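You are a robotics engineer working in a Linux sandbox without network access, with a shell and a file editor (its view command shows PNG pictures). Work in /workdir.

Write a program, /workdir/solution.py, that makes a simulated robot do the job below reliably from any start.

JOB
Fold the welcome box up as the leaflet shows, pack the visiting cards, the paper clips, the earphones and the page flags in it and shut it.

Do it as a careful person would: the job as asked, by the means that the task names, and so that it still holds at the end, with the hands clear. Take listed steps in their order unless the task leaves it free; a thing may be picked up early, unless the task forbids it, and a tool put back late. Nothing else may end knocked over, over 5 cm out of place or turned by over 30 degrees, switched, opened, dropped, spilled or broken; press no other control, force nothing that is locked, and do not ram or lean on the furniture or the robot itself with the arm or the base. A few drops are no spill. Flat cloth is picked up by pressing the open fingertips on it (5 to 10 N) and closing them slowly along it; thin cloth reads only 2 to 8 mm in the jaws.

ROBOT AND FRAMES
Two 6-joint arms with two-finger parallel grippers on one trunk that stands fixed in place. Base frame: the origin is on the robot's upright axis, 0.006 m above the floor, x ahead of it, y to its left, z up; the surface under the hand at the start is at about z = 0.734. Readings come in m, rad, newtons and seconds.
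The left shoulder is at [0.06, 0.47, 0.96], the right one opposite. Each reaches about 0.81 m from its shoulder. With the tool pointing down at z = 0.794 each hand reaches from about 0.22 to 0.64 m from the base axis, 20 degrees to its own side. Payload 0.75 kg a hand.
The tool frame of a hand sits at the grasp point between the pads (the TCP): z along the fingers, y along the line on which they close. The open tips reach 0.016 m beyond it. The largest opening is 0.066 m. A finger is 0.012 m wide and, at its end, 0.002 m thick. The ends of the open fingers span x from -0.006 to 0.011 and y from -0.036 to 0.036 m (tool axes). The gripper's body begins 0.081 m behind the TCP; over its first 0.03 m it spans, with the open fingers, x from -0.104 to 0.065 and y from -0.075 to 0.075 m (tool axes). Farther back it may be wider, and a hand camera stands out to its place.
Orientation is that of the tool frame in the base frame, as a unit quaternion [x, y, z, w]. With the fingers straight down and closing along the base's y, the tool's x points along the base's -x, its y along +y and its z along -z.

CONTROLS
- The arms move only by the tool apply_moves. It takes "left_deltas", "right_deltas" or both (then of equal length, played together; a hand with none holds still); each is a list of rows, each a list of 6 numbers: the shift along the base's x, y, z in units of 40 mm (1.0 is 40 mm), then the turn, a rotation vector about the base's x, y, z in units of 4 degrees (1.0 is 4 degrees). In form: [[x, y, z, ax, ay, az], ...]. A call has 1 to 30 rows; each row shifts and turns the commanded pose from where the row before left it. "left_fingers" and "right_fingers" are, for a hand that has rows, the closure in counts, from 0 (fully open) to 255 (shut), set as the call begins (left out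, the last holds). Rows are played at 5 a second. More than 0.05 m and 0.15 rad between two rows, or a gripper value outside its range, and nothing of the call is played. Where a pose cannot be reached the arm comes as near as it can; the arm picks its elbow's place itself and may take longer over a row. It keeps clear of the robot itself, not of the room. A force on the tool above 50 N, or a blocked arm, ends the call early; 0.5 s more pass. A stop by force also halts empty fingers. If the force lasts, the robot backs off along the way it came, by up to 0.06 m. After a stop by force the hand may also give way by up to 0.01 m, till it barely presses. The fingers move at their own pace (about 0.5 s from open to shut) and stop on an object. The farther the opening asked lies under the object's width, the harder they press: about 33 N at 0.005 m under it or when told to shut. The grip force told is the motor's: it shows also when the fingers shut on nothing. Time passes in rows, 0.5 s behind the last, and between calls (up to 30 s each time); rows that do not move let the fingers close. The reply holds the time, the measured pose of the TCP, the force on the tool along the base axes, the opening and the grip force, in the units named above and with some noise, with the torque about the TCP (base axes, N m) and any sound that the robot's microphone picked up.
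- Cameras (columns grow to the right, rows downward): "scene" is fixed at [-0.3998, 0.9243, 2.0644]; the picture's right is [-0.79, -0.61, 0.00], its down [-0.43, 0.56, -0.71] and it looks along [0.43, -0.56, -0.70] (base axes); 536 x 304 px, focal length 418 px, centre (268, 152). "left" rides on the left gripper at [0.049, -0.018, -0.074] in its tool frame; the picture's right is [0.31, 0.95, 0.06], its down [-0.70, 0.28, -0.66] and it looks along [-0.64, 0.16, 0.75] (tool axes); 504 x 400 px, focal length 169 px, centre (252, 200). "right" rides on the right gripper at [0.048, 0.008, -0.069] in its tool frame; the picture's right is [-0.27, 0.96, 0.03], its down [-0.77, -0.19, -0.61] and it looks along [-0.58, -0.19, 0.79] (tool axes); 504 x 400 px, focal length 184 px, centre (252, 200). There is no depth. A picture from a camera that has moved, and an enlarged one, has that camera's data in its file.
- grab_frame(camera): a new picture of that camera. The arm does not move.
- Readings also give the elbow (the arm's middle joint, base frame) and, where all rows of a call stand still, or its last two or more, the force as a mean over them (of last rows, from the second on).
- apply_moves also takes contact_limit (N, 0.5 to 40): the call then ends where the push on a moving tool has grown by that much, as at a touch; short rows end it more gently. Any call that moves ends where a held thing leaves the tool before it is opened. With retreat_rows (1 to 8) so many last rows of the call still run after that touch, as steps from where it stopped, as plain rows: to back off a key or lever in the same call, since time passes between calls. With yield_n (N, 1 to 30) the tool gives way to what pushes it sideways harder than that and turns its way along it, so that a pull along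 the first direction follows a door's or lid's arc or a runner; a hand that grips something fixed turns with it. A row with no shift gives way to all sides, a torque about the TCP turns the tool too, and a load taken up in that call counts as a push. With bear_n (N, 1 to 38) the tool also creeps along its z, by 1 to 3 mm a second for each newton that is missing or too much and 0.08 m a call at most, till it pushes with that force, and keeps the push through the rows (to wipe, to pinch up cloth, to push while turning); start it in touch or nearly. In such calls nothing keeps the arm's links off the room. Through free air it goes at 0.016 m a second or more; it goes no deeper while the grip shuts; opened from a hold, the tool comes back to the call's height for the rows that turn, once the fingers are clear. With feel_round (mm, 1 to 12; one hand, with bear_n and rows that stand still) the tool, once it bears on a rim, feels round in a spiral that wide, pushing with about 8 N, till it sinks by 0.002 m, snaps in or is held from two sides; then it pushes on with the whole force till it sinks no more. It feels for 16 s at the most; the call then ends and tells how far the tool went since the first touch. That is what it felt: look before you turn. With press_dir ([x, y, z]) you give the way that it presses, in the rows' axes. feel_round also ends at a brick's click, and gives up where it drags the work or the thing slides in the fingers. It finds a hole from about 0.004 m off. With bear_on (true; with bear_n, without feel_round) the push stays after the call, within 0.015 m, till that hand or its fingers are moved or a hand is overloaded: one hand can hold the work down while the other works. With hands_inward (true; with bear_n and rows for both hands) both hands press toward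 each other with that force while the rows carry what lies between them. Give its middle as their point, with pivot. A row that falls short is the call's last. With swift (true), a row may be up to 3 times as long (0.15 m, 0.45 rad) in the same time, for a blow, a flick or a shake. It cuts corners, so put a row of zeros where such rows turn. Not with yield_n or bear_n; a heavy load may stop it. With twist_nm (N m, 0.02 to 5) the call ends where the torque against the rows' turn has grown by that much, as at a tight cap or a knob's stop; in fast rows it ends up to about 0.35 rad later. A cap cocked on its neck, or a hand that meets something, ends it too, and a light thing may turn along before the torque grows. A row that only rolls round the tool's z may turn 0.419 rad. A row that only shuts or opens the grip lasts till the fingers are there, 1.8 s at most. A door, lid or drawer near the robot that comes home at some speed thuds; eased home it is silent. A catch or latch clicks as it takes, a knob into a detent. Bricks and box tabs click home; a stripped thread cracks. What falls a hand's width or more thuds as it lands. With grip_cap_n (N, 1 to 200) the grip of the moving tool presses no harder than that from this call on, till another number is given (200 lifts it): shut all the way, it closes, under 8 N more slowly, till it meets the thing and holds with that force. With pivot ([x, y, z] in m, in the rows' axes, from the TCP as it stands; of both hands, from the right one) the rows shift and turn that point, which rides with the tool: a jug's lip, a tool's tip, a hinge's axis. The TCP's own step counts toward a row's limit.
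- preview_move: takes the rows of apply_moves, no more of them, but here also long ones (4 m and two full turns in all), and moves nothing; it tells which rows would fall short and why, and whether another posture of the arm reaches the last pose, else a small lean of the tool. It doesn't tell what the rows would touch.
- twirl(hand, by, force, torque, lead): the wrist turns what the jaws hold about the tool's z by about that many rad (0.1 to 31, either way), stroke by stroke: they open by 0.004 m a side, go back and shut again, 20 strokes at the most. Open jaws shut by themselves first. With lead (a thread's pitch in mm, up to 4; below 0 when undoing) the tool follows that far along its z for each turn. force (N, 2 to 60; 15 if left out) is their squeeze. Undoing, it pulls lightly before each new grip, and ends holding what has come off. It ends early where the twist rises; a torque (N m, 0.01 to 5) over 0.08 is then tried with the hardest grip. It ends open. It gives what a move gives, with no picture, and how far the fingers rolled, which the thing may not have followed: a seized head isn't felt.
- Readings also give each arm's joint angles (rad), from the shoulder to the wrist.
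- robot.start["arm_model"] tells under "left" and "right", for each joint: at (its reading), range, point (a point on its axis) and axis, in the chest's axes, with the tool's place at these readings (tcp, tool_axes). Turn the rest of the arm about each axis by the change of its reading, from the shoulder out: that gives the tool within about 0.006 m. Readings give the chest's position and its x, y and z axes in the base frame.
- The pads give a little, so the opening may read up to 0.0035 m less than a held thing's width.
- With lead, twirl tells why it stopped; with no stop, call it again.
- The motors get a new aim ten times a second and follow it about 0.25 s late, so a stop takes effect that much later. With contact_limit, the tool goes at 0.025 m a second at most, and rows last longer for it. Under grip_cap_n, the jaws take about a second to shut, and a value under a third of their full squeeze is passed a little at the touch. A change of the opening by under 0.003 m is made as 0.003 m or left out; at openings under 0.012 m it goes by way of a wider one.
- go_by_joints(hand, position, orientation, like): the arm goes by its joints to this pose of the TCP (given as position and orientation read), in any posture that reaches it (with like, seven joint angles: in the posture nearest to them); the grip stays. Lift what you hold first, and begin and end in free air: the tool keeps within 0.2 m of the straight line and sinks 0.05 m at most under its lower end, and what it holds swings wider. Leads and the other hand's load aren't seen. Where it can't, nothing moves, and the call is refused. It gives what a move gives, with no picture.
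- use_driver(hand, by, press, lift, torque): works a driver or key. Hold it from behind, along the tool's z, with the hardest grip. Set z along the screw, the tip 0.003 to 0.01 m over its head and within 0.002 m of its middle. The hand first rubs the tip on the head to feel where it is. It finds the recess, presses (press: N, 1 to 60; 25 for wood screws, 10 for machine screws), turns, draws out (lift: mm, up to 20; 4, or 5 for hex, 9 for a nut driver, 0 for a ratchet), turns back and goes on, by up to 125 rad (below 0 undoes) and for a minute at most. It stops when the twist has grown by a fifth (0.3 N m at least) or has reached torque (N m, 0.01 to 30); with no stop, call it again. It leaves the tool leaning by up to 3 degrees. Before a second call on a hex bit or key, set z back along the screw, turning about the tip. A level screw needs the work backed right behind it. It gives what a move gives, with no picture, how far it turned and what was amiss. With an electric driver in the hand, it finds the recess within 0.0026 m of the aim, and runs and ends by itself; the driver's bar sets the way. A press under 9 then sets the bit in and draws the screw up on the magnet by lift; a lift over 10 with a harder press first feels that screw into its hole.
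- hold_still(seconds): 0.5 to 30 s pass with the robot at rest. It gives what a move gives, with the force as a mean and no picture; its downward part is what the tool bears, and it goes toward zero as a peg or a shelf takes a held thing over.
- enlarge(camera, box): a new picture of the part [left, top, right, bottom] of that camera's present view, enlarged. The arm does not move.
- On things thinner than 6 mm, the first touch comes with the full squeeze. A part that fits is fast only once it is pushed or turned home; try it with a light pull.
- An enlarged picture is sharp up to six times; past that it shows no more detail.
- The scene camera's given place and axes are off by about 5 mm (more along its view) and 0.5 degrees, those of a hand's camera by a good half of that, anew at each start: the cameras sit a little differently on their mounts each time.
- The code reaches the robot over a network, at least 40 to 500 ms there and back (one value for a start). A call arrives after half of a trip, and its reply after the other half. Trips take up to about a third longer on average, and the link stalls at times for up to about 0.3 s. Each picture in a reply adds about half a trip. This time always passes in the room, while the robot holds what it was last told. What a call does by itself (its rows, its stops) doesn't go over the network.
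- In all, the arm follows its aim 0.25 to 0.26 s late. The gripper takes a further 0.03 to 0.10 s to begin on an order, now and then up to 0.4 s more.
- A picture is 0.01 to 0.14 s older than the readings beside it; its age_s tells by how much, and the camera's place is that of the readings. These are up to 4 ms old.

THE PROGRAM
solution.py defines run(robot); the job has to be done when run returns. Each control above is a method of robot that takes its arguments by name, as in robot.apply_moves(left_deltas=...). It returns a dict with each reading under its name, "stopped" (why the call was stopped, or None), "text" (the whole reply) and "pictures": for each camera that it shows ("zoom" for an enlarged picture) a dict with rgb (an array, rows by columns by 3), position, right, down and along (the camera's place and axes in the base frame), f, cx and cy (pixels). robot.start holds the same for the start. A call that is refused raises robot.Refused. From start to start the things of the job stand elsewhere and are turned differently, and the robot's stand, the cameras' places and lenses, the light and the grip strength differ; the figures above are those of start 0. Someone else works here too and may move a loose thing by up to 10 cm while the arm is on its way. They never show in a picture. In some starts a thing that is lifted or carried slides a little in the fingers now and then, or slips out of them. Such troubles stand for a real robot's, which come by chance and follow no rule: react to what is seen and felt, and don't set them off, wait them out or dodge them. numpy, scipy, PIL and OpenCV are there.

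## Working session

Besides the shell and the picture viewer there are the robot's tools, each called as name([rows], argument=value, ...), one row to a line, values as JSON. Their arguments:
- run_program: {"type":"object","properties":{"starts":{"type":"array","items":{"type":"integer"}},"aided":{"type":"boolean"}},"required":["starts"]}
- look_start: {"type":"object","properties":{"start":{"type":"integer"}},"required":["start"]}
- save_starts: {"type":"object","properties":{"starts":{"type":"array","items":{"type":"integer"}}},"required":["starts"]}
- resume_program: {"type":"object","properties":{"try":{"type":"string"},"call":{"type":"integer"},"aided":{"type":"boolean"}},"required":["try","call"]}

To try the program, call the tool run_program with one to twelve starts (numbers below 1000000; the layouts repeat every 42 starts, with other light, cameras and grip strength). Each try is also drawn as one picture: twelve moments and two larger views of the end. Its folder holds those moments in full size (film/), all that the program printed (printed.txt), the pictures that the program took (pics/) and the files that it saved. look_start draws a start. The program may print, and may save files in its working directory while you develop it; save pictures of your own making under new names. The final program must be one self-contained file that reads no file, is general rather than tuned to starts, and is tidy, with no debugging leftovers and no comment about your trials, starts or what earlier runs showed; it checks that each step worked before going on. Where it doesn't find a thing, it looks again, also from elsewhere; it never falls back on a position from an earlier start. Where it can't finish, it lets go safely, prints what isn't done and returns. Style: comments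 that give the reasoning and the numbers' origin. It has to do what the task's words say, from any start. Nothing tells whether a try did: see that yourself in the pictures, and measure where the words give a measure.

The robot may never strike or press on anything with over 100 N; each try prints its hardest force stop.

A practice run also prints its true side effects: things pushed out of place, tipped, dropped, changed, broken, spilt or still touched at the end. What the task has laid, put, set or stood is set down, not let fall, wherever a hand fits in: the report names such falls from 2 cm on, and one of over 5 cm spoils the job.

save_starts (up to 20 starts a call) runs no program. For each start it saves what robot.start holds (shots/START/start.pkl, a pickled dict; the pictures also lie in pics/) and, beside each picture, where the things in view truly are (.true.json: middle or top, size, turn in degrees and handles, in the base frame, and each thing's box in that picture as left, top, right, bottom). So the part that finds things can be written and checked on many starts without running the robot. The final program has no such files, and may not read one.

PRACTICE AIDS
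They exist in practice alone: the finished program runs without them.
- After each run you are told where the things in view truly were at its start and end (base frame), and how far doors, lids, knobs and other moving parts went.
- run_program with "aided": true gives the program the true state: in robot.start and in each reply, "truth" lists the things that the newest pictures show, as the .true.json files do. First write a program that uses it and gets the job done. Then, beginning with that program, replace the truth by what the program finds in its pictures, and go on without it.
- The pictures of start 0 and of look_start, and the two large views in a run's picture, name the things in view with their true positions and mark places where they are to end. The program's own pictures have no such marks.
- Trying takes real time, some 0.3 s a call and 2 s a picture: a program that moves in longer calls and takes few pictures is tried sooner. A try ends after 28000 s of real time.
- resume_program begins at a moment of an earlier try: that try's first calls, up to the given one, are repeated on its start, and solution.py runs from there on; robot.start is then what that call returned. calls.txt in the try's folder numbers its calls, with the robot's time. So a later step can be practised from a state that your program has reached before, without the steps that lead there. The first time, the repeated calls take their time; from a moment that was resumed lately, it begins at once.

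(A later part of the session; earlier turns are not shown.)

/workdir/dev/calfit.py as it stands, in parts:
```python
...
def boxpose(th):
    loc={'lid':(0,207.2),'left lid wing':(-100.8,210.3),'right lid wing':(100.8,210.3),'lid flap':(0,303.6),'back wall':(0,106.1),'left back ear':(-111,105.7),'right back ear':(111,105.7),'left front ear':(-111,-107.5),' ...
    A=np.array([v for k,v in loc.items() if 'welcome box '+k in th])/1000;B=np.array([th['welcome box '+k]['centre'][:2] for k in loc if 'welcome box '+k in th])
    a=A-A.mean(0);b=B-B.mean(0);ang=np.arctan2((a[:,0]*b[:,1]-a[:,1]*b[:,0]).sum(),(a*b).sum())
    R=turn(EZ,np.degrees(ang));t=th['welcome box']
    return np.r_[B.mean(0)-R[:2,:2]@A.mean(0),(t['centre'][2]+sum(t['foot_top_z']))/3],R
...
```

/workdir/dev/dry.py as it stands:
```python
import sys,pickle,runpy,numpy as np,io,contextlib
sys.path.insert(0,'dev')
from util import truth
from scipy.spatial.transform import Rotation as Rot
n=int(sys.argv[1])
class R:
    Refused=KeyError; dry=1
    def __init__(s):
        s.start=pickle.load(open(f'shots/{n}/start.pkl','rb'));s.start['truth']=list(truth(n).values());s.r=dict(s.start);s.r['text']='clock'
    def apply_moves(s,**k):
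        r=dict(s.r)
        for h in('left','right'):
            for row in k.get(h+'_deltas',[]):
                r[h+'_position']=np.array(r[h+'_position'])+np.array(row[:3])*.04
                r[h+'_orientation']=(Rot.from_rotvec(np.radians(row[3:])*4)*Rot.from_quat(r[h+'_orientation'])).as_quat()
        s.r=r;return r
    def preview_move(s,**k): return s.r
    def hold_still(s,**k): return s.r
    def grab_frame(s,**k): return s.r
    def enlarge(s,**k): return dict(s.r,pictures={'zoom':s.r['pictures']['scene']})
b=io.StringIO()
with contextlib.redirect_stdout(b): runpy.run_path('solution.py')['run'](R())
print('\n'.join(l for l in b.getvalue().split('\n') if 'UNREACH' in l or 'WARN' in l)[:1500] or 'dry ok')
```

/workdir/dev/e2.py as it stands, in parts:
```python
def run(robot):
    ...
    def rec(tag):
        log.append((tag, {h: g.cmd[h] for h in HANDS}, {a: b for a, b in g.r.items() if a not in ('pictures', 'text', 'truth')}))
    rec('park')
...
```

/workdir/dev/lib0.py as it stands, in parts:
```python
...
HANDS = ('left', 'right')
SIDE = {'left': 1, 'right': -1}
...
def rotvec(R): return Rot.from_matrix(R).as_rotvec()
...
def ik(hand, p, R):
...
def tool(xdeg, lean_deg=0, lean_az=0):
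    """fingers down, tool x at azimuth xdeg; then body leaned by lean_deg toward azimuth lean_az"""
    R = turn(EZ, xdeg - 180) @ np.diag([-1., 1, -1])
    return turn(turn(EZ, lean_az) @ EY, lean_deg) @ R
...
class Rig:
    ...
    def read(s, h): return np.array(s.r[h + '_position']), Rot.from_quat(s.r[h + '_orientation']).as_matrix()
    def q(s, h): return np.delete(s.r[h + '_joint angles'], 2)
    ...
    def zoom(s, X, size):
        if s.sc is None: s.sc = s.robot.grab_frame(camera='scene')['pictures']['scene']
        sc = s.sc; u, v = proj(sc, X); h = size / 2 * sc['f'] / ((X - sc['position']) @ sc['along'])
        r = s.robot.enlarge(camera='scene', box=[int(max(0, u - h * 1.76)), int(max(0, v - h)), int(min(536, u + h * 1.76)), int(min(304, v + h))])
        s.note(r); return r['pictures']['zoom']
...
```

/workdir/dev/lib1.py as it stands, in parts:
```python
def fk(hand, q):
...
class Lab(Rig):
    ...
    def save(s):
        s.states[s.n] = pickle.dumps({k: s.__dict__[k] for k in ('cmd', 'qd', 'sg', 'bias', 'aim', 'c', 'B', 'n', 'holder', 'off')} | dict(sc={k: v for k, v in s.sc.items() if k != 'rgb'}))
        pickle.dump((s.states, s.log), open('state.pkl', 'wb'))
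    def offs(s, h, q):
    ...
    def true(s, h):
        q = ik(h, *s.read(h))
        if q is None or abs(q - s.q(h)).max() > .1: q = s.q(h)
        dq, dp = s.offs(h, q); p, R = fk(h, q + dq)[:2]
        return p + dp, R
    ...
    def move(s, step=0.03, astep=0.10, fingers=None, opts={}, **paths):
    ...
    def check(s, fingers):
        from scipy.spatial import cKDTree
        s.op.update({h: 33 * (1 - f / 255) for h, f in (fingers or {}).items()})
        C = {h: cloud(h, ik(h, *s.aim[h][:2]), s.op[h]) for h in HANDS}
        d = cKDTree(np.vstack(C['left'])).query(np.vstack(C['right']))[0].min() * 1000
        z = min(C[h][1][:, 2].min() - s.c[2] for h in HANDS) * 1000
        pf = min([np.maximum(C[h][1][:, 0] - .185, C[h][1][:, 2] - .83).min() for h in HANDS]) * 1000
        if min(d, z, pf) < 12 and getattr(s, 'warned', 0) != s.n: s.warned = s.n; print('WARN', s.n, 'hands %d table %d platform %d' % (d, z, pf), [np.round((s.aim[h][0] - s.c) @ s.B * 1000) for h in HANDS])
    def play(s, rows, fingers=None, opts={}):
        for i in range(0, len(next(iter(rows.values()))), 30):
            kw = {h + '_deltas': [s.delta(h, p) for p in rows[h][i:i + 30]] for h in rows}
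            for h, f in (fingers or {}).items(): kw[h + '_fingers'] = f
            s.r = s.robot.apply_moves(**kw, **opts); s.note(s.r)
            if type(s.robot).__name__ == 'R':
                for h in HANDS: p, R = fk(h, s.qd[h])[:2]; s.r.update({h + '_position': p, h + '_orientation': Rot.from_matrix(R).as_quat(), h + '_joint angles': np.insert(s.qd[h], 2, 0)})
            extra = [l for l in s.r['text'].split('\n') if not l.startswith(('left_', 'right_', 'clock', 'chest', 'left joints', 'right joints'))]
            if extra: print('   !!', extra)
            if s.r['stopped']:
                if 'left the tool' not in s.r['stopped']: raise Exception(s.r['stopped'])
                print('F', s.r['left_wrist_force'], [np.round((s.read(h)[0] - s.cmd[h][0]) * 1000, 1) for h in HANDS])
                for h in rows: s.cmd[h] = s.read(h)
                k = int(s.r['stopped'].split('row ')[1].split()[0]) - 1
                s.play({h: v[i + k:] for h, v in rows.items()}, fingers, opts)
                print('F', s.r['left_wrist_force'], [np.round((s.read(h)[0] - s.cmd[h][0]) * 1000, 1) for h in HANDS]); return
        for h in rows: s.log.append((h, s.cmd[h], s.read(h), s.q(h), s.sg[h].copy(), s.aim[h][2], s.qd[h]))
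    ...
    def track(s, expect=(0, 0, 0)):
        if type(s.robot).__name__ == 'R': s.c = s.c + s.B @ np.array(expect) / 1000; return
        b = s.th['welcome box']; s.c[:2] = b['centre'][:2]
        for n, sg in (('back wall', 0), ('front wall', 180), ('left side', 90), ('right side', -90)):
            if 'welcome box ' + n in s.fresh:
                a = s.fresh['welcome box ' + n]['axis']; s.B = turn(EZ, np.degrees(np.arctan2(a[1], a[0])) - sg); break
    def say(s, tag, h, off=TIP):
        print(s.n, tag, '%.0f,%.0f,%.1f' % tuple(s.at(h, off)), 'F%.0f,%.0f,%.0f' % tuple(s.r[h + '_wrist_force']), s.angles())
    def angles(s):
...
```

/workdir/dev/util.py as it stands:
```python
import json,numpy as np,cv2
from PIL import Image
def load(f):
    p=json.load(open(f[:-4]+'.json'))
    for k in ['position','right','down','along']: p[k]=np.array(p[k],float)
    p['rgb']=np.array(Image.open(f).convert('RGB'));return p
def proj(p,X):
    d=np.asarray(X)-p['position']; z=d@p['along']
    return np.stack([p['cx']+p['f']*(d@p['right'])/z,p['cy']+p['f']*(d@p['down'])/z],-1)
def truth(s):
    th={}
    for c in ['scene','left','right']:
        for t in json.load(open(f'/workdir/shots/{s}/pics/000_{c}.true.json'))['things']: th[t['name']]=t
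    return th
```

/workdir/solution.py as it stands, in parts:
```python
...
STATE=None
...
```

```bash
cd /workdir && cat > /tmp/a.py <<'P'
exec(open('dev/lib0.py').read()); STATE=None; exec(open('dev/lib1.py').read())
np.set_printoptions(precision=2)
for n,h in ((16,'right'),(12,'left'),(3,'left')):
  L=pickle.load(open(f'runs/031_start{n}/fr.pkl','rb'))
  for mode in ('none','r2','mm','quat'):
    X=[];Y=[];p,R=fk(h,L[0][1][h][0])[:2];K=[]
    for i in range(1,len(L)):
        t=L[i][0]; qc,q=L[i][1][h][:2]; qc0,q0=L[i-1][1][h][:2]
        d={k:(fk(k,L[i][1][k][0])[0]-fk(k,L[i-1][1][k][0])[0],rotvec(fk(k,L[i][1][k][0])[1]@fk(k,L[i-1][1][k][0])[1].T)) for k in HANDS}
        k = max(1, *[int(np.ceil(max(np.linalg.norm(a) / .04, np.linalg.norm(b) / .12))) for a, b in d.values()])
        row=np.r_[d[h][0]/.04,np.degrees(d[h][1])/4]/k
        if mode=='r2': row=row.round(2)
        p=p+row[:3]*.04*k; R=Rot.from_rotvec(np.radians(row[3:]*4*k)).as_matrix()@R
        if mode=='mm': p=p.round(3)
        if mode=='quat': R=Rot.from_quat(Rot.from_matrix(R).as_quat().round(3)).as_matrix()
        if t not in 'abcd': continue
        s=np.sign(qc-qc0)
        c=fk(h,q); _,_,tau,ax,pt=c
        J=np.vstack([np.cross(ax,c[0]-pt).T,ax.T])
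        X.append(np.c_[(J*tau)[:,1:5],-J*s,(-J*s*abs(tau))[:,1:3]]); Y.append(np.r_[c[0]-p,rotvec(c[1]@R.T)]*1e3)
    r=(np.array(Y)-np.array(X)@[2.25,2.7,24,10,5.2,3,4,2.1,1.8,4.9,1.2,1.2]).reshape(-1,4,6)
    print(n,h,mode,'within',r.std(1).mean(0),'between',np.diff(r.mean(1),axis=0).std(0),'tot',r.mean(1).std(0))
    if mode=='none':
        for a,b in ((0,1),(1,2),(0,2),(1,3),(0,3)): print('     ',a,b,(r[:,a]-r[:,b]).std(0))
        print('     3->0',(r[1:,0]-r[:-1,3]).std(0))
P
python3 /tmp/a.py
```

```text
16 right none within [0.48 0.35 0.44 1.45 2.47 2.17] between [0.58 0.82 0.83 3.39 1.85 3.78] tot [0.71 1.67 0.62 2.18 1.54 2.85]
      0 1 [0.89 0.51 0.72 2.62 4.21 2.92]
      1 2 [0.81 0.65 0.74 2.55 4.14 3.93]
      0 2 [0.55 0.65 0.98 2.55 4.4  3.16]
      1 3 [1.36 0.8  0.92 3.21 5.46 5.01]
      0 3 [1.01 0.76 0.55 3.16 4.21 3.87]
     3->0 [1.09 1.01 0.99 4.43 4.26 5.07]
16 right r2 within [0.48 0.37 0.45 1.44 2.46 2.12] between [ 2.11  1.53  1.87 15.81  7.39  8.86] tot [ 4.16  2.92  2.87 10.32 10.67  6.55]
16 right mm within [0.52 0.41 0.55 1.45 2.47 2.17] between [0.6  0.9  0.96 3.39 1.85 3.78] tot [1.01 1.53 1.4  2.18 1.54 2.85]
16 right quat within [0.48 0.35 0.44 1.51 2.42 2.22] between [0.58 0.82 0.83 3.43 2.57 3.76] tot [0.71 1.67 0.62 2.57 1.9  3.17]
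12 left none within [0.48 0.46 0.55 1.58 2.01 2.12] between [0.75 0.76 1.03 3.15 2.22 3.56] tot [1.46 1.48 1.08 2.58 1.58 3.12]
      0 1 [0.79 0.6  0.93 2.32 3.02 2.76]
      1 2 [0.99 0.89 0.93 2.71 4.19 4.01]
      0 2 [0.77 0.86 1.07 2.53 3.35 4.62]
      1 3 [1.11 1.05 1.2  3.22 4.37 3.34]
      0 3 [0.7  0.86 0.98 2.82 3.71 4.08]
     3->0 [0.87 0.83 1.2  3.69 3.86 5.21]
12 left r2 within [0.48 0.45 0.56 1.67 2.03 2.15] between [1.88 1.49 2.06 4.09 6.12 3.75] tot [3.72 2.51 3.53 4.64 3.99 4.7 ]
12 left mm within [0.52 0.51 0.65 1.58 2.01 2.12] between [0.89 1.04 1.16 3.15 2.22 3.56] tot [1.87 1.93 1.25 2.58 1.58 3.12]
12 left quat within [0.48 0.46 0.55 1.69 1.96 2.09] between [0.75 0.76 1.03 4.32 4.25 4.2 ] tot [1.46 1.48 1.08 3.49 4.32 4.56]
3 left none within [0.51 0.39 0.48 1.55 1.85 2.13] between [1.05 1.11 0.82 2.42 2.26 2.74] tot [0.91 0.67 1.05 1.82 1.65 2.85]
      0 1 [0.5  0.54 0.58 2.08 2.21 2.52]
      1 2 [0.81 0.61 0.92 2.77 3.36 3.68]
      0 2 [0.8  0.66 1.18 2.65 2.63 3.61]
      1 3 [1.09 0.87 0.91 3.12 4.35 4.53]
      0 3 [1.06 0.71 1.1  3.24 3.71 4.32]
     3->0 [1.56 1.25 1.31 4.04 3.38 3.78]
3 left r2 within [0.5  0.42 0.5  1.6  1.85 2.14] between [1.72 1.99 1.61 7.24 4.21 3.82] tot [1.93 3.28 2.67 4.79 4.03 6.75]
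3 left mm within [0.57 0.45 0.5  1.55 1.85 2.13] between [1.17 1.1  0.97 2.42 2.26 2.74] tot [1.72 0.83 1.45 1.82 1.65 2.85]
3 left quat within [0.51 0.39 0.48 1.57 1.85 2.04] between [1.05 1.11 0.82 2.84 3.6  3.48] tot [0.91 0.67 1.05 3.06 2.52 3.61]
```

```bash
cd /workdir
cat > dev/e_fr.py <<'P'
def run(robot):
    g = Rig(robot); log = []
    print(robot.preview_move(left_deltas=[[0.] * 6])['text'][:500]); print(robot.preview_move(left_deltas=[[20., 0, 0, 0, 0, 0]])['text'][:600])
    g.cmd = {h: (fk(h, g.q(h) - SAG * fk(h, g.q(h))[2])[0], tool(180)) for h in HANDS}
    def rec(tag, qc): log.append((tag, {h: (qc[h], ik(h, *g.read(h)), g.q(h), g.r[h + '_wrist_force'], g.r[h + '_torque']) for h in HANDS}))
    q0 = {h: ik(h, np.array([.4, SIDE[h] * .15, .88]), tool(180, 20, SIDE[h] * 90)) for h in HANDS}
    def to(k, tag):
        qc = {h: q0[h] + k for h in HANDS}; g.move(**{h: [fk(h, qc[h])[:2]] for h in HANDS}); rec(tag, qc)
    D = np.array([5.2, 11, 7, 2.1, 1.8, 4.9]) / 1000
    to(-3 * D, 'far')
    for k in (*np.arange(-2.5, 3, .5), *np.arange(3, -3.1, -.5)): to(k * D, 'sweep')
    for kind in range(4):
        for i in range(5):
            if kind == 0: robot.apply_moves(left_deltas=[[0.] * 6] * 30, right_deltas=[[0.] * 6] * 30)
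            if kind == 1: robot.apply_moves(**{h + '_deltas': [[0, 0, .02, 0, 0, 0]] * 15 + [[0, 0, -.02, 0, 0, 0]] * 15 for h in HANDS})
            if kind == 2: robot.apply_moves(**{h + '_deltas': ([[0, 0, .8, 0, 0, 0]] * 3 + [[0, 0, -.8, 0, 0, 0]] * 3) * 5 for h in HANDS})
            if kind == 3:
                for j in range(8): robot.apply_moves(left_deltas=[[0.] * 6], right_deltas=[[0.] * 6])
            to(3 * D, 'p%d' % kind); to(-3 * D, 'm%d' % kind)
    print(g.r['text']); pickle.dump(log, open('fr.pkl', 'wb'))
P
python3 - <<'P'
open('/workdir/solution.py','w').write(open('/workdir/dev/lib0.py').read()+'STATE=None\n'+open('/workdir/dev/lib1.py').read()+open('/workdir/dev/e_fr.py').read())
P
python3 dev/dry.py 16
```

```text
dry ok
```

run_program(starts=[16], aided=true)

```text
start 16: the program ran to its end; ended at 193 s after 122 calls; force stops 0; side effects: none; picture: runs/032_start16/film.png
truly, at the start (base frame, m): welcome box middle [0.366, -0.017, 0.749], turned -2.0 degrees; visiting cards middle [0.567, 0.383, 0.758], turned -18.0 degrees; welcome box inside top [0.366, -0.015, 0.751], turned -2.0 degrees; paper clips middle [0.58, -0.365, 0.757], turned 79.0 degrees; earphones middle [0.421, -0.372, 0.759], turned 132.0 degrees; page flags middle [0.61, 0.256, 0.756], turned 101.0 degrees; welcome box back wall middle [0.371, 0.089, 0.749], turned to -0.0 degrees (shut 90.0, open 0.0); welcome box left back ear middle [0.26, 0.093, 0.749], turned to 0.0 degrees (shut 90.0, open 0.0); welcome box lid middle [0.375, 0.19, 0.749], turned to 0.0 degrees (shut 90.0, open 0.0); welcome box left lid wing middle [0.274, 0.197, 0.749], turned to 0.0 degrees (shut 90.0, open 0.0); welcome box left side middle [0.255, -0.013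, 0.749], turned to 0.0 degrees (shut 90.0, open 0.0); welcome box right back ear middle [0.482, 0.084, 0.749], turned to 0.0 degrees (shut 90.0, open 0.0); welcome box right lid wing middle [0.476, 0.189, 0.749], turned to 0.0 degrees (shut 90.0, open 0.0); welcome box lid flap middle [0.379, 0.286, 0.749], turned to 0.0 degrees (shut 90.0, open 0.0); welcome box inner wall middle [0.36, -0.179, 0.749], turned to 0.0 degrees (shut 90.0, open 0.0); welcome box wall top middle [0.361, -0.151, 0.749], turned to -0.0 degrees (shut 90.0, open 0.0)
truly, at the end (base frame, m): welcome box middle [0.366, -0.017, 0.749], turned -2.0 degrees; visiting cards middle [0.567, 0.383, 0.758], turned -18.0 degrees; welcome box inside top [0.366, -0.015, 0.751], turned -2.0 degrees; paper clips middle [0.58, -0.365, 0.757], turned 79.0 degrees; earphones middle [0.421, -0.372, 0.759], turned 132.0 degrees; page flags middle [0.61, 0.256, 0.756], turned 101.0 degrees; welcome box lid middle [0.375, 0.19, 0.749], turned to 0.0 degrees (shut 90.0, open 0.0); welcome box wall top middle [0.361, -0.151, 0.749], turned to -0.0 degrees (shut 90.0, open 0.0); welcome box inner wall middle [0.36, -0.179, 0.749], turned to 0.0 degrees (shut 90.0, open 0.0); welcome box front wall middle [0.362, -0.123, 0.749], turned to -0.0 degrees (shut 90.0, open 0.0); welcome box right front ear middle [0.473, -0.129, 0.749], turned to -0.0 degrees (shut 90.0, open 0.0); welcome box back wall middle [0.371, 0.089, 0.749], turned to -0.0 degrees (shut 90.0, open 0.0); welcome box right lid wing middle [0.476, 0.189, 0.749], turned to 0.0 degrees (shut 90.0, open 0.0); welcome box right back ear middle [0.482, 0.084, 0.749], turned to 0.0 degrees (shut 90.0, open 0.0); welcome box lid flap middle [0.379,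 0.286, 0.749], turned to 0.0 degrees (shut 90.0, open 0.0); welcome box left lid wing middle [0.274, 0.197, 0.749], turned to 0.0 degrees (shut 90.0, open 0.0)
truly, parts that move: welcome box back wall turns from 90 (shut) to 0 (open) degrees: -0 at the start, -0 to -0 on the way, -0 at the end; welcome box left back ear turns from 90 (shut) to 0 (open) degrees: 0 at the start, 0 to 0 on the way, 0 at the end; welcome box lid turns from 90 (shut) to 0 (open) degrees: 0 at the start, 0 to 0 on the way, 0 at the end; welcome box left lid wing turns from 90 (shut) to 0 (open) degrees: 0 at the start, 0 to 0 on the way, 0 at the end; welcome box left side turns from 90 (shut) to 0 (open) degrees: 0 at the start, 0 to 0 on the way, 0 at the end; welcome box right back ear turns from 90 (shut) to 0 (open) degrees: 0 at the start, 0 to 0 on the way, 0 at the end; welcome box right lid wing turns from 90 (shut) to 0 (open) degrees: 0 at the start, 0 to 0 on the way, 0 at the end; welcome box lid flap turns from 90 (shut) to 0 (open) degrees: 0 at the start, 0 to 0 on the way, 0 at the end
every row is in reach
left hand would fall short: row 1 (row 1: the arm is stretched; short by 0.666 m and 0.0 rad; no clear posture reaches the last pose from here)
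clock: 193.3
left_position: [0.4064, 0.1539, 0.8819]
left_orientation: [0.003, 0.985, -0.172, 0.008]
left_wrist_force: [-1.0, 0.1, -3.6]
left_torque: [-0.07, 0.01, 0.11]
left_opening: 0.066
left_finger_force: 0.0
left_joint angles: [0.627, 0.367, 0.0, 1.723, 0.358, 0.864, 0.412]
left_elbow: [0.1919, 0.374, 1.219]
right_position: [0.4066, -0.1543, 0.8826]
right_orientation: [-0.002, 0.985, 0.175, 0.007]
right_wrist_force: [-0.3, 0.4, -3.0]
right_torque: [0.04, 0.02, -0.06]
right_opening: 0.066
right_finger_force: 0.0
right_joint angles: [0.623, 0.367, 0.0, 1.723, 0.365, 0.864, 0.407]
right_elbow: [0.1918, -0.3748, 1.219]
left joints allow a turn about the tool's z of: [3.316, -2.618]
right joints allow a turn about the tool's z of: [2.618, -3.316]
chest position: [0.0001, -0.0, 0.9601]
chest axes: [[1.0, 0.0, 0.0], [0.0, 1.0, 0.0], [0.0, 0.0, 1.0]]
```

```bash
cd /workdir && cat > /tmp/a.py <<'P'
exec(open('dev/lib0.py').read()); STATE=None; exec(open('dev/lib1.py').read())
np.set_printoptions(precision=1)
L=pickle.load(open(f'runs/032_start16/fr.pkl','rb'))
h='right'
def uw(h,q,F,T):
    p,R,tau,ax,pt=fk(h,q); return -(np.cross(ax,p-pt)@F+ax@T)/KP*1e3
for t,d in L[:25]:
    qc,q,qr,F,T=d[h]
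    print(np.round((qr-L[0][1][h][2])*1e3).astype(int),'u',np.round((qc-q)*1e3).astype(int),'w',np.round(uw(h,q,F,T)).astype(int),F)
for h in HANDS:
  P=np.array([fk(h,d[h][1])[0] for t,d in L[25:]]).reshape(-1,2,3).mean(1)*1e3
  for k in range(3): print(' '.join('%4.1f'%v for v in P[:,k]-P[0,k]))
P
python3 /tmp/a.py
```

```text
[0 0 0 0 0 0] u [ -3  -3   0  13 -12  -7] w [-6  4  4 -3  2 -2] [-0.2, 1.2, 2.2]
[ 0  7  1 14 -4 -7] u [-2 -4  0  3 -7 -2] w [ 2  4  6 -2 11 -3] [1.6, 1.2, 2.2]
[ 0 12  5 14 -6 -7] u [ 2 -5  0  3 -4  3] w [ 1  4  4 -2  5  1] [0.4, 0.2, 2.1]
[ 2 17 10 13 -7 -5] u [ 2 -4 -1  8 -2  1] w [ 6  3  2  1 -1  4] [0.3, -1.2, 1.8]
[ 2 26 10 18 -6 -5] u [ 5 -7  1  3 -3  5] w [3 4 3 1 2 6] [0.3, -0.5, 2.3]
[ 7 31 19 16 -7  0] u [ 3 -6 -3  5  1  2] w [2 4 5 0 7 7] [1.3, 0.5, 2.1]
[ 7 36 22 20 -4  0] u [ 6 -7 -2  1 -4  6] w [ 1  5  4 -1  4  6] [0.8, 0.2, 2.6]
[12 41 26 18 -7  7] u [ 3 -6 -3  6  2  1] w [7 3 2 1 1 3] [0.4, -1.3, 1.8]
[12 47 29 23 -4  7] u [ 6 -6 -2  0 -1  4] w [1 4 4 0 7 6] [1.0, 0.6, 1.8]
[16 52 33 23 -4  7] u [ 5 -6 -3  2  0  6] w [ 5  3  3 -1  4 -4] [0.9, -0.2, 2.0]
[19 54 38 23 -6 13] u [ 3 -3 -5  3  3  4] w [4 4 3 0 3 4] [0.9, -0.3, 2.1]
[21 61 43 28 -6 16] u [ 4 -3 -7  0  6  0] w [ 0  5  4 -1  2  1] [0.4, 0.2, 2.7]
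[23 69 43 28 -2 16] u [ 5 -6 -4 -1  2  7] w [-2  6  5 -4  4  0] [0.0, 0.5, 3.6]
[23 71 43 28  1 16] u [  2 -14  -6  -2  -3   4] w [1 2 1 0 0 0] [0.3, 0.1, 1.1]
[23 71 43 23 -2 16] u [  0 -19 -10   2  -2   1] w [ 0 -1 -2  0 -5 -2] [-0.5, -0.5, -0.5]
[23 71 43 21 -4 16] u [ -3 -24 -13   6   0  -3] w [-4 -4 -5  0 -8 -3] [-1.7, -0.6, -2.0]
[23 71 36 20  3 16] u [ -5 -30 -10   4  -7  -4] w [-1 -6 -5  1 -3 -2] [-0.7, -0.2, -3.3]
[21 66 35 21 -2  9] u [ -7 -30 -13   5  -4  -2] w [ 0 -5  0  2 11  4] [2.1, 1.8, -3.1]
[17 59 35 21 -4  9] u [ -5 -29 -16   2  -3  -2] w [-1 -6 -3  1  4 -2] [0.6, 1.0, -3.6]
[14 55 29 21  1  4] u [ -5 -31 -14  -1  -7   0] w [-2 -6 -4  1 -1 -3] [-0.3, 0.3, -3.6]
[12 48 28 18 -6 -1] u [ -5 -29 -17   3  -1   2] w [-2 -5 -2  0  1 -5] [0.5, 1.0, -2.7]
[ 9 43 24 18 -4 -1] u [ -5 -30 -15   2  -6  -1] w [ 0 -7 -4  1  2 -3] [0.5, 0.7, -4.0]
[ 7 36 19 16 -7 -5] u [ -5 -29 -11   3  -4   0] w [-7 -6 -4 -2 -3 -8] [-0.9, 1.1, -3.3]
[  3  35  15  18  -4 -10] u [ -5 -32 -13   1  -8   2] w [-2 -7 -4  1  2  0] [0.6, 1.1, -4.4]
[ 3 28 10 11 -6 -7] u [ -6 -31 -12   6  -7  -2] w [-2 -5 -4  2 -6  5] [-0.3, 0.0, -2.9]
 0.0 -0.9  0.5  0.2  0.0  0.4  0.8  0.4 -0.5  1.0 -0.2 -0.2  0.3  0.2  0.3 -0.3  1.1  0.1  0.0  0.6
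 0.0  0.0  0.5  1.0  0.7 -0.3 -0.5 -0.5 -0.2  0.3 -0.1  0.4  0.5 -0.6  0.4  0.0 -0.5  0.6  0.0  0.1
 0.0 -0.0  0.6 -0.4 -0.1  0.5 -1.0  0.3  0.3 -0.5  0.3  0.6 -0.4  0.9 -0.3 -0.6  0.6  0.2  0.1  0.5
 0.0  0.2 -0.1 -0.4  0.1  0.1 -0.0 -0.2 -0.1 -0.5  0.2 -0.5 -0.9  0.0 -0.7 -0.7 -0.4 -0.5 -0.1 -0.1
 0.0 -0.0 -0.9 -1.1 -0.2 -0.2 -0.2 -0.3 -1.2 -0.9  0.6 -0.6 -0.1 -1.3 -0.4 -1.4 -0.7 -0.8 -1.0 -0.9
 0.0  0.2  0.3 -0.2 -0.6 -0.6  0.2  0.1  0.2 -0.6 -0.6 -1.0 -0.5 -0.2 -0.5 -0.2 -0.3 -0.0 -0.2  0.0
```

```bash
cd /workdir && mkdir -p src && cat > src/a_motion.py <<'P'
from collections import namedtuple

import cv2
import numpy as np
from scipy import ndimage, optimize
from scipy.spatial.transform import Rotation

# ======================================================================== geometry
# Lengths are in mm, angles in degrees and forces in N; only joint angles are in rad.

EX, EY, EZ = np.eye(3)
ZERO = np.zeros(3)
norm = np.linalg.norm


class Trouble(Exception):
    """A step has not worked."""


def unit(vector):
    return np.asarray(vector, float) / norm(vector)


def sin(degrees):
    return np.sin(np.radians(degrees))


def cos(degrees):
    return np.cos(np.radians(degrees))


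def spin(vector):
    """The matrix of a rotation vector (rad)."""
    return cv2.Rodrigues(np.asarray(vector, float))[0]


def spin_of(matrix):
    return Rotation.from_matrix(matrix).as_rotvec()


def turn(axis, degrees):
    return spin(unit(axis) * np.radians(degrees))


def tool(heading, lean_x=0.0, lean_y=0.0):
    """Tool axes: fingers down, tool x toward `heading`, then the hand leaned toward +y and +x."""
    return turn(EY, lean_x) @ turn(EX, -lean_y) @ turn(EZ, heading) @ np.diag([1.0, -1.0, -1.0])


class Frame:
    """A level frame. With `hand` = -1 it is a mirror image, so one set of moves serves both ways round."""

    def __init__(self, origin=ZERO, yaw=0.0, hand=1):
        self.origin, self.yaw, self.hand = np.array(origin, float), yaw, hand
        self.mirror = np.diag([1.0, hand, 1.0])
        self.axes = turn(EZ, yaw) @ self.mirror

    def to_base(self, points):
        return self.origin + np.asarray(points, float) @ self.axes.T

    def from_base(self, points):
        return (points - self.origin) @ self.axes

    def moved(self, x, y, yaw=0.0):
        return Frame(self.to_base([x, y, 0.0]), self.yaw + self.hand * yaw, self.hand)


# ======================================================================== the arms

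# Link lengths and joint ranges as in robot.start["arm_model"]; the two arms are mirror images.
SHOULDER = np.array([60.0, -470.0, 960.0])
UPPER_ARM, FOREARM, HAND = np.array([60.0, 0.0, 300.0]), 300.0, 199.7
# Each joint acts as a spring (N m / rad) with dry friction. SAG is how far the arm's weight pulls a
# joint from its command (rad / N m), FRICTION how far the command must lead before the joint moves
# (rad, plus a part that grows with the load). All are the slopes of reading against command.
STIFFNESS = np.array([80.0, 265.0, 227.0, 78.0, 37.0, 10.4])
SAG = np.array([0.0, 2.25, 2.7, 24.0, 10.0, 0.0]) / 1000
FRICTION = np.array([5.2, 3.0, 4.0, 2.1, 1.8, 4.9]) / 1000
LOAD_FRICTION = np.array([0.0, 1.2, 1.2, 0.0, 0.0, 0.0]) / 1000
WIDE = 66.0                   # the largest opening
TIPS = (2.0, 0.0, 16.0)       # the middle between the fingertips, in tool axes


class Posture:
    """Forward kinematics of one arm (side +1 is the left), with the torques of its own weight."""

    def __init__(self, side, q):
        waist = spin(EZ * q[0])
        upper = waist @ spin(EY * q[1])
        fore = upper @ spin(EY * (q[2] - np.pi / 2))
        rolled = fore @ spin(EX * q[3])
        bent = rolled @ spin(EY * q[4])
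        elbow = SHOULDER + upper @ UPPER_ARM
        wrist = elbow + FOREARM * fore[:, 0]
        tcp = wrist + HAND * bent[:, 0]
        mirror = np.diag([1.0, -side, 1.0])
        self.tcp = mirror @ tcp
        self.axes = mirror @ bent @ spin(EX * q[5]) @ spin(EY * np.pi / 2) @ mirror
        self.joint_axes = -side * np.array([EZ, waist[:, 1], waist[:, 1], fore[:, 0], rolled[:, 1], bent[:, 0]]) @ mirror
        self.joint_points = np.array([SHOULDER, SHOULDER, elbow, wrist, wrist, wrist]) @ mirror
        # Upper arm, forearm and hand as point masses (kg); each loads the joints before it.
        masses = (((SHOULDER + elbow) / 2, 0.8, 2), (elbow + 0.45 * (wrist - elbow), 1.1, 3), (wrist + 0.42 * (tcp - wrist), 0.8, 6))
        self.weight = sum(-9.81 * kg * self.levers(mirror @ at)[:, 2] * (np.arange(6) < joints) for at, kg, joints in masses)

    def levers(self, point):
        """How `point` moves for a turn of each joint (m / rad), and so each joint's torque per N there."""
        return np.cross(self.joint_axes, point - self.joint_points) / 1000


def joint_angles(side, tcp, axes):
    """Inverse kinematics with the elbow up and the wrist bent down; None if out of reach."""
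    mirror = np.diag([1.0, -side, 1.0])
    axes = mirror @ axes @ mirror
    wrist = mirror @ tcp - HAND * axes[:, 2] - SHOULDER
    a, b, d = norm(UPPER_ARM), FOREARM, norm(wrist)
    if not abs(a - b) < d < a + b:
        return None
    waist, rise = np.arctan2(wrist[1], wrist[0]), np.arcsin(wrist[2] / d)
    shoulder = np.arctan2(UPPER_ARM[2], UPPER_ARM[0]) - rise - np.arccos((a * a + d * d - b * b) / (2 * a * d))
    slope = rise - np.arccos((b * b + d * d - a * a) / (2 * b * d))
    m = (spin(EZ * waist) @ spin(-EY * slope)).T @ axes @ spin(-EY * np.pi / 2)
    return np.array([waist, shoulder, np.pi / 2 - slope - shoulder,
                     np.arctan2(m[1, 0], -m[2, 0]), np.arccos(min(m[0, 0], 1.0)), np.arctan2(m[0, 1], m[0, 2])])


# A place on a path, in the box's frame: the tool point `tip` is to be at `point` and to press with `force`.
Aim = namedtuple('Aim', 'point axes tip force', defaults=(TIPS, ZERO))


class Arm:
    """One arm: where it truly is, and which commands take it to an aim with a given force.

    The joints are too soft to be told a pose and believed. Every command is therefore the wanted
    joint angles plus the stretch that weight, friction and the wanted force will take from them.
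    """

    def __init__(self, rig, name, side):
        self.rig, self.name, self.side = rig, name, side
        # Errors of the readings, found by calibrate(): joint zeros (rad), the joints' unread give
        # under load (rad / N m), the shoulder's place (mm), and the camera's seat (mm, rad).
        self.zero, self.give, self.shift, self.seat = np.zeros(6), np.zeros(6), np.zeros(3), np.zeros(6)
        self.read(rig.robot.start)
        # The robot starts with a command to point straight down, from which it has sagged.
        self.sent = Posture(side, self.q - SAG * Posture(side, self.q).weight).tcp, tool(180)
        self.tip, self.way = np.array(TIPS), np.zeros(6)
        self.aim_here()

    def read(self, reply):
        self.reading = 1000 * np.array(reply[self.name + '_position']), Rotation.from_quat(reply[self.name + '_orientation']).as_matrix()
        self.opening = 1000 * reply[self.name + '_opening']
        # The pose is read more finely than the joints, so the joints are taken from it where they agree.
        coarse, fine = np.delete(reply[self.name + '_joint angles'], 2), joint_angles(self.side, *self.reading)
        self.q = fine if fine is not None and abs(fine - coarse).max() < 0.1 else coarse

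    def true_pose(self, q=None):
        q = self.q if q is None else q
        posture = Posture(self.side, q + self.zero + self.give * Posture(self.side, q).weight)
        return posture.tcp + self.shift, posture.axes

    def aim_here(self):
        (self.tcp, self.axes), self.force, self.q_aim = self.true_pose(), ZERO, self.q

    def where(self, tip=None):
        """The true place of a tool point (the last one aimed with, if left out) in the box's frame."""
        tcp, axes = self.true_pose()
        return self.rig.frame.from_base(tcp + axes @ (self.tip if tip is None else tip))

    def aim(self):
        frame = self.rig.frame
        return Aim(frame.from_base(self.tcp + self.axes @ self.tip), frame.axes.T @ self.axes @ frame.mirror, self.tip, self.force @ frame.axes)

    def command(self, way=1.0):
        """The pose to send so that the arm comes to its aim; `way` scales the lead against friction."""
        posture = Posture(self.side, self.q_aim)
        friction = (FRICTION + LOAD_FRICTION * abs(posture.weight)) * self.way * way
        push = posture.levers(posture.tcp + posture.axes @ self.tip) @ self.force / STIFFNESS
        stretched = Posture(self.side, self.q_aim - SAG * posture.weight + friction + push)
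        return stretched.tcp, stretched.axes

    def follow(self, aims, step=30.0, opening=None):
        """Goes through the aims in straight lines, `step` mm a row at most."""
        frame, holder = self.rig.frame, self.rig.holder
        rows = {self: []}
        for aim in aims:
            self.tip = np.array(aim.tip, float)
            point, axes, force = self.tcp + self.axes @ self.tip, self.axes, self.force
            shift, change = frame.to_base(aim.point) - point, frame.axes @ aim.force - force
            swing = spin_of(frame.axes @ aim.axes @ frame.mirror @ axes.T)
            # 0.1 rad and 3 N a row leave room under the robot's limits for the added stretch.
            count = int(np.ceil(max(norm(shift) / step, norm(swing) / 0.1, norm(change) / 3.0, 1)))
            for part in np.arange(1, count + 1) / count:
                self.set_aim(point + part * shift, spin(part * swing) @ axes, force + part * change)
                rows[self].append(self.command())
                if holder not in (None, self):
                    # The holding arm is as soft as this one: it has to push back, or the box wanders.
                    holder.force = np.append(-0.8 * self.force[:2], holder.force[2])
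                    rows.setdefault(holder, []).append(holder.command())
        self.rig.play(rows, {} if opening is None else {self: opening})

    def set_aim(self, point, axes, force):
        tcp = point - axes @ self.tip
        q = joint_angles(self.side, tcp - self.shift, axes)
        if q is None:
            raise Trouble('the %s arm cannot reach that far' % self.name)
        q = q - self.zero - self.give * Posture(self.side, q).weight
        # The lead against friction changes sides once a joint has gone back by an encoder step (1.5 mrad).
        self.way = np.clip(self.way + (q - self.q_aim) / 0.0008, -1, 1)
        self.tcp, self.axes, self.force, self.q_aim = tcp, axes, force, q

    def go(self, axes, *points, tip=TIPS, force=ZERO, **options):
        self.follow([Aim(point, axes, tip, force) for point in points], **options)

    def nudge(self, *shifts, force=None, **options):
        """Goes through shifts that count from the present aim."""
        aim = self.aim()
        force = aim.force if force is None else force
        self.follow([aim._replace(point=aim.point + shift, force=force) for shift in shifts], **options)

    def settle(self):
        """In free air: shakes the friction out of the joints and trims away the error that is left.

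        The robot's own commanded pose cannot be read, and it creeps by a mm or so in every long move.
        """
        for _ in range(4):
            self.way = np.where(self.way < 0, -1.0, 1.0)
            self.rig.play({self: [self.command(way) for way in (-0.9, -0.9, 1.0, 1.0)]})
            wanted = Posture(self.side, self.q_aim)
            miss, twist = self.reading[0] - wanted.tcp, spin_of(self.reading[1] @ wanted.axes.T)
            # Up to 1.5 mm much of the miss is the encoders' grain, so only half of that is trimmed.
            gain = 0.5 if norm(miss) < 1.5 else 0.9
            self.sent = self.sent[0] + gain * miss, spin(0.5 * twist) @ self.sent[1]
            if gain == 0.5:
                break

    def touch(self, direction=-EZ, reach=8.0):
        """From about 6 mm before a surface, goes on until the tip stays behind its aim; tells whether it did."""
        direction = unit(direction)
        self.nudge(9 * direction, step=2.0)
        for _ in range(int(reach / 2)):
            if (self.aim().point - self.where()) @ direction > 2.0:
                return True
            self.nudge(2 * direction, step=1.0)
        return False

    def press(self, force):
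        """Presses with this force from where the tip is."""
        self.nudge(self.where() - self.aim().point, force=np.array(force, float))

    def give_way(self, directions, limit=12.0):
        """Lets the aim follow the tip along these directions, so that the force there is the one asked."""
        free, gone = np.array([unit(d) for d in directions]), ZERO
        for _ in range(7):
            lag = free.T @ free @ (self.where() - self.aim().point)
            gone = gone + lag
            if norm(lag) < 0.7 or norm(gone) > limit:
                break
            self.nudge(lag)
        return norm(gone) <= limit

    def insist(self, directions, most, within=1.5):
        """Raises the force along these directions, to `most` at most, until the tip is at its aim."""
        free = np.array([unit(d) for d in directions])
        for _ in range(6):
            aim = self.aim()
            miss = free @ (aim.point - self.where())
            if norm(miss) < within:
                return True
            levers = Posture(self.side, self.q_aim).levers(self.tcp + self.axes @ self.tip) @ self.rig.frame.axes
            more = free @ np.linalg.inv(levers.T @ (levers / STIFFNESS[:, None])) @ free.T @ miss / 1000
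            # Less than 1 N more is lost in friction; more than 3 N at once may overshoot.
            old = free @ aim.force
            new = old + more * np.clip(norm(more), 1.0, 3.0) / norm(more)
            if norm(new) > most:
                if norm(old) > most - 0.1:
                    break
                new *= most / norm(new)
            self.nudge(ZERO, force=aim.force + free.T @ (new - old))
        return False


class Rig:
    """The robot: both arms, the frame that they work in, and the arm that holds the box down."""

    def __init__(self, robot):
        self.robot, self.frame, self.holder, self.sounds = robot, Frame(), None, []
        self.arms = Arm(self, 'left', 1), Arm(self, 'right', -1)

    def take(self, reply):
        for arm in self.arms:
            arm.read(reply)
        for line in reply['text'].splitlines():
            if line.startswith('heard:'):
                self.sounds += line[6:].replace(',', ' ').split()

    def wait(self, seconds):
        self.take(self.robot.hold_still(seconds=seconds))

    def play(self, rows, openings=None):
        """Sends a list of commanded poses for each of some arms, 30 rows a call."""
        fingers = {arm.name + '_fingers': int(round(255 * (1 - np.clip(width / WIDE, 0, 1)))) for arm, width in (openings or {}).items()}
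        poses, restarts = list(zip(*rows.values())), 0
        while poses:
            steps, reached = [], []
            while len(reached) < len(poses) and len(steps) < 30:
                goal = poses[len(reached)]
                moves = [(tcp - arm.sent[0], spin_of(axes @ arm.sent[1].T)) for arm, (tcp, axes) in zip(rows, goal)]
                # A row may be 50 mm and 0.15 rad long; a longer way is gone in parts.
                parts = np.ceil(max(max(norm(shift) / 48, norm(swing) / 0.145, 1) for shift, swing in moves))
                steps.append([np.append(shift / 40, np.degrees(swing) / 4) / parts for shift, swing in moves])
                for arm, (shift, swing) in zip(rows, moves):
                    arm.sent = arm.sent[0] + shift / parts, spin(swing / parts) @ arm.sent[1]
                if parts == 1:
                    reached.append(len(steps))
            deltas = {arm.name + '_deltas': [step[i].tolist() for step in steps] for i, arm in enumerate(rows)}
            reply = self.robot.apply_moves(**deltas, **fingers)
            self.take(reply)
            done, stop = len(reached), reply['stopped']
            if stop:
                for arm in rows:
                    arm.sent = arm.reading      # as the robot does after any stop
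                restarts += 1
                if 'left the tool' not in stop or restarts > 4:
                    for arm in rows:
                        arm.aim_here()
                    raise Trouble(stop)
                # Card that springs from between the fingers also counts as a lost load: just go on.
                row = int(stop.split('row ')[1].split()[0])
                done = sum(end < row for end in reached)
            poses = poses[done:]
P
cat > dev/harness.py <<'P'

# ---- dev harness
import pickle, sys
np.set_printoptions(precision=1, suppress=True, linewidth=200)
CAL = {16: dict(left=[-5.9, 4.0, -7.5, 23.8, -9.2, 23.7, -0.0, -6.0, -5.2, -2.9, -2.5, 0.1, -2.8, 2.0, -1.2, -0.1, 0.0, -2.8, -5.9], right=[-13.4, 1.5, -7.8, 46.3, -12.1, -42.3, 4.7, -0.4, -3.6, -0.8, -3.7, -0.1, -3.4, -4.0, -3.7, 0.0, -0.0, -4.9, -2.4], box=([0.3665, -0.0171, 0.7478], -2.35)),
 12: dict(left=[13.5, 0.9, -0.4, -47.7, 16.0, -32.5, 1.2, -2.1, 1.1, -3.9, -4.3, 0.6, 2.4, -2.4, -2.8, 0.1, -0.2, -3.3, -6.0], right=[5.3, 1.7, 1.4, -21.4, 4.4, 67.2, 1.1, 3.0, -2.5, -2.4, -2.5, 0.3, 1.4, 1.1, 0.2, 0.0, -0.3, -4.5, -4.0], box=([0.4034, -0.0115, 0.7418], -13.2))}
SHORT = {'left side': 'LS', 'right side': 'RS', 'left front ear': 'LF', 'right front ear': 'RF', 'left back ear': 'LB', 'right back ear': 'RB', 'front wall': 'FW', 'wall top': 'WT', 'inner wall': 'IW', 'back wall': 'BW', 'lid': 'LID', 'left lid wing': 'LW', 'right lid wing': 'RW', 'lid flap': 'FL'}
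def _box(x0, x1, y0, y1, z0, z1, st=8):
    g = np.stack(np.meshgrid(*[np.linspace(a, b, int(abs(b - a) / st) + 2) for a, b in ((x0, x1), (y0, y1), (z0, z1))], indexing='ij'), -1)
    m = np.ones(g.shape[:3], bool); m[1:-1, 1:-1, 1:-1] = False
    return g[m]
_BODY = np.vstack([_box(-18, 20, -75, 75, -98, -72), _box(38, 72, -30, 30, -105, -65), _box(-112, -36, -23, 23, -135, -95), _box(-36, 22, -35, 35, -200, -100)])
def _cloud(arm, o):
    P = Posture(arm.side, joint_angles(arm.side, arm.tcp, arm.axes)); T, R, pt = P.tcp, P.axes, P.joint_points; f = []
    for s in range(0, 89, 4):
        for y in (o + .1 * s, o + min(.47 * s, 17 + .3 * (s - 36), 25.5)):
            for x in np.linspace(max(-2 - .36 * s, -26), min(8 + .3 * s, 28), 4): f += [(x, y, 16 - s), (x, -y, 16 - s)]
    a = (pt[3] + (pt[2] - pt[3]) * np.linspace(0, 1, 20)[:, None])[:, None] + np.vstack([np.eye(3), -np.eye(3)]) * 30
    return T + np.array(f) @ R.T, np.vstack([T + _BODY @ R.T, a.reshape(-1, 3)])
class Spy:
    """wraps the robot: counts calls, logs, saves state"""
    def __init__(s, robot):
        s.robot = robot; s.start = robot.start; s.Refused = robot.Refused; s.n = 0; s.job = None; s.states = {}; s.th = {}; s.old = []; s.oldbox = ''
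        s.dry = type(robot).__name__ == 'Dry'; s.f = open('/dev/null' if s.dry else 'log.txt', 'w'); s.note(robot.start); s.r = robot.start; s.op = {}; s.pics = []
    def __reduce__(s): return (int, ())
    def note(s, r):
        t = r.get('truth') or []
        if isinstance(t, dict): t = t['things']
        s.fresh = {x['name']: x for x in t}; s.th.update(s.fresh)
    def ang(s): return {b: s.th['welcome box ' + a]['now'] for a, b in SHORT.items() if 'welcome box ' + a in s.th}
    def frame(s):
        f = s.job.rig.frame; yaw = f.yaw
        if s.dry or 'welcome box' not in s.th: return f
        c = np.array(s.th['welcome box']['centre']) * 1000
        for n, sg, off in (('back wall', 0, (0, 81.5)), ('front wall', 180, (0, -81.6)), ('left side', 90, (-86.5, 0)), ('right side', -90, (86.5, 0))):
            if 'welcome box ' + n in s.fresh:
                t = s.fresh['welcome box ' + n]; a = t['axis']; yaw = np.degrees(np.arctan2(a[1], a[0])) - sg
                if 'welcome box' not in s.fresh: c = np.array(t['pivot']) * 1000 - turn(EZ, yaw) @ [*off, 0]
                yaw = (yaw + 90) % 180 - 90; break
        return Frame([c[0], c[1], f.origin[2]], yaw, f.hand)
    def changes(s):
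        now = ['%s%.0f' % kv for kv in s.ang().items() if abs(kv[1]) > .5]; o = ' '.join(a for a in now if a not in s.old); s.old = now
        if 'welcome box' in s.th:
            f = s.frame(); g = s.job.rig.frame; v = ' box%.0f,%.0f,%.0f' % (*g.from_base(f.origin)[:2], (f.yaw - g.yaw) * g.hand) + (' tilt%d' % s.th['welcome box']['tilt'] if s.th['welcome box']['tilt'] else '')
            v = v.replace('-0', '0')
            if v != s.oldbox: o += v
            s.oldbox = v
        return o
    def __getattr__(s, name):
        def call(**k):
            if s.job is not None and not s.dry: s.states[s.n] = pickle.dumps(s.job)
            r = getattr(s.robot, name)(**k); s.n += 1; s.note(r); s.k = k
            if name in ('grab_frame', 'enlarge'):
                s.f.write('%d %s %s %s\n' % (s.n, s.caller(), name, k['camera'])); s.pics.append((s.n, s.ang(), dict(s.th)))
            else: s.r = r
            return r
        return call
    def caller(s):
        f = sys._getframe(2); o = []
        while f and len(o) < 2:
            if type(f.f_locals.get('self')).__name__ not in ('Arm', 'Rig') and f.f_code.co_name not in ('_take', 'call', 'sweep', '<lambda>'): o.append(f.f_code.co_name)
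            elif f.f_code.co_name in ('settle', 'touch', 'press', 'insist', 'give_way'): o.append(f.f_code.co_name)
            if f.f_code.co_name == 'run': break
            f = f.f_back
        return '.'.join(o[::-1])
    def close(s):
        s.states[s.n] = pickle.dumps(s.job); s.f.close()
        if not s.dry: pickle.dump((s.states, s.pics), open('state.pkl', 'wb'))
_take0, _set0, _follow0 = Rig.take, Arm.set_aim, Arm.follow
def _take(self, reply):
    s = self.robot
    if s.dry:
        for a in self.arms:
            P = Posture(a.side, a.q_aim); reply.update({a.name + '_position': P.tcp / 1000, a.name + '_orientation': Rotation.from_matrix(P.axes).as_quat(), a.name + '_joint angles': np.insert(a.q_aim, 2, 0), a.name + '_opening': s.op.get(a.name, 66) / 1000})
    n = len(self.sounds); _take0(self, reply)
    arms = [a for a in self.arms if a.name + '_deltas' in s.k]; arms = [a for a in arms if a is not self.holder] or arms; o = ''
    for a in arms: o += ' %s %.0f,%.0f,%.1f e%.0f,%.0f,%.0f' % (a.name[0].upper(), *a.where(), *(a.where() - a.aim().point)) + (' f%.0f,%.0f,%.0f' % tuple(a.aim().force) if a.force.any() else '') + ' F%.0f,%.0f,%.0f' % tuple(-np.array(reply[a.name + '_wrist_force']) @ self.frame.axes) + (' w%.1f' % a.opening if a.name + '_fingers' in s.k else '')
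    s.f.write('%d %s%s %s %s%s\n' % (s.n, s.caller(), o.replace('-0,', '0,'), s.changes(), ' '.join(self.sounds[n:]), ' STOP ' + reply['stopped'][:70] if reply['stopped'] else '')); s.f.flush()
def _set(self, point, axes, force):
    _set0(self, point, axes, force); s = self.rig.robot; q = self.q_aim
    if (q[2] < .35 or q[2] > 3.05 or q[4] < .25 or q[4] > 2.15 or abs(q[3]) > 3 or abs(q[5]) > 3 or q[1] > 1.18) and s.__dict__.get('w1') != s.n: s.w1 = s.n; print('UNREACH', s.n, s.caller(), self.name, self.aim().point.round(), q.round(2).tolist())
    if s.dry:
        from scipy.spatial import cKDTree
        C = [_cloud(a, s.op.get(a.name, 66) / 2) for a in self.rig.arms]
        d = cKDTree(np.vstack(C[0])).query(np.vstack(C[1]))[0].min(); z = min(c[1][:, 2].min() for c in C) - self.rig.frame.origin[2]
        pf = min(np.maximum(c[1][:, 0] - 185, c[1][:, 2] - 830).min() for c in C)
        if min(d, z, pf) < 10 and s.__dict__.get('w2') != s.n: s.w2 = s.n; print('WARN', s.n, s.caller(), 'hands %d table %d platform %d' % (d, z, pf), [a.aim().point.round() for a in self.rig.arms])
def _follow(self, aims, step=30.0, opening=None):
    if opening is not None: self.rig.robot.op[self.name] = opening
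    _follow0(self, aims, step, opening)
Rig.take, Arm.set_aim, Arm.follow = _take, _set, _follow
def say(job, tag):
    s = job.rig.robot; print(s.n, tag, 't%.0f' % s.r['clock'], ' '.join('%s%.0f' % kv for kv in s.ang().items() if abs(kv[1]) > .5))
def shot(job, size=350, at=(0, 0, 30)):
    s = job.rig.robot
    if 'sc' not in s.__dict__: s.sc = s.grab_frame(camera='scene')['pictures']['scene']
    p = s.sc; d = job.rig.frame.to_base(at) / 1000 - p['position']; z = d @ p['along']; u, v = p['cx'] + p['f'] * (d @ p['right']) / z, p['cy'] + p['f'] * (d @ p['down']) / z; h = size / 2000 * p['f'] / z
    s.enlarge(camera='scene', box=[int(max(0, u - h * 1.76)), int(max(0, v - h)), int(min(536, u + h * 1.76)), int(min(304, v + h))])
def given(job, n):
    c = CAL[n]; job.rig.frame = Frame(np.array(c['box'][0]) * 1000, c['box'][1]); job.rig.frame = job.rig.robot.frame()
    for a in job.rig.arms:
        x = np.array(c[a.name]); a.zero = x[:6] / 1000; a.give = np.r_[0, x[15:], 0] / 1000; a.shift = x[12:15]; a.aim_here()
def run(robot):
    s = Spy(robot)
    if s.dry: Arm.touch = lambda self, direction=-EZ, reach=8: self.nudge(6 * unit(direction)) or True
    if STATE:
        import io
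        class U(pickle.Unpickler):
            def find_class(u, m, n): return globals()[n] if n in globals() and isinstance(globals()[n], type) else super().find_class(m, n)
        job = U(io.BytesIO(STATE)).load(); job.rig.robot = s
        if not s.dry:
            for a in job.rig.arms: a.read(robot.start)
    else: job = Job(Rig(s))
    s.job = job; s.n = CALL
    try: experiment(job)
    finally: s.close()
P
cat > dev/dry.py <<'P'
import sys,pickle,importlib.util,numpy as np,io,contextlib
sys.path.insert(0,'dev')
n=int(sys.argv[1])
class Dry:
    Refused=KeyError
    def __init__(s):
        s.start=pickle.load(open(f'shots/{n}/start.pkl','rb'));s.r=dict(s.start);s.r['text']='heard: click, click';s.r['stopped']=None
    def apply_moves(s,**k): return s.r
    def hold_still(s,**k): return s.r
    def grab_frame(s,**k): return s.r
    def enlarge(s,**k): return dict(s.r,pictures={'zoom':s.r['pictures']['scene']})
b=io.StringIO(); sys.path.insert(0,'.'); import solution
try:
    with contextlib.redirect_stdout(b): solution.run(Dry())
finally: print('\n'.join(l for l in b.getvalue().split('\n') if 'UNREACH' in l or 'WARN' in l)[:1800] or 'dry ok')
P
python3 - <<'P'
import json,glob
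S=set()
for f in glob.glob('/workdir/shots/*/pics/000_*.true.json'):
    for t in json.load(open(f))['things']:
        if t['name'] in('welcome box','welcome box inside'): S.add((t['name'],tuple(t['size'])))
print(S)
P
```

```text
{('welcome box', (0.173, 0.163, 0.003)), ('welcome box inside', (0.146, 0.126))}
```

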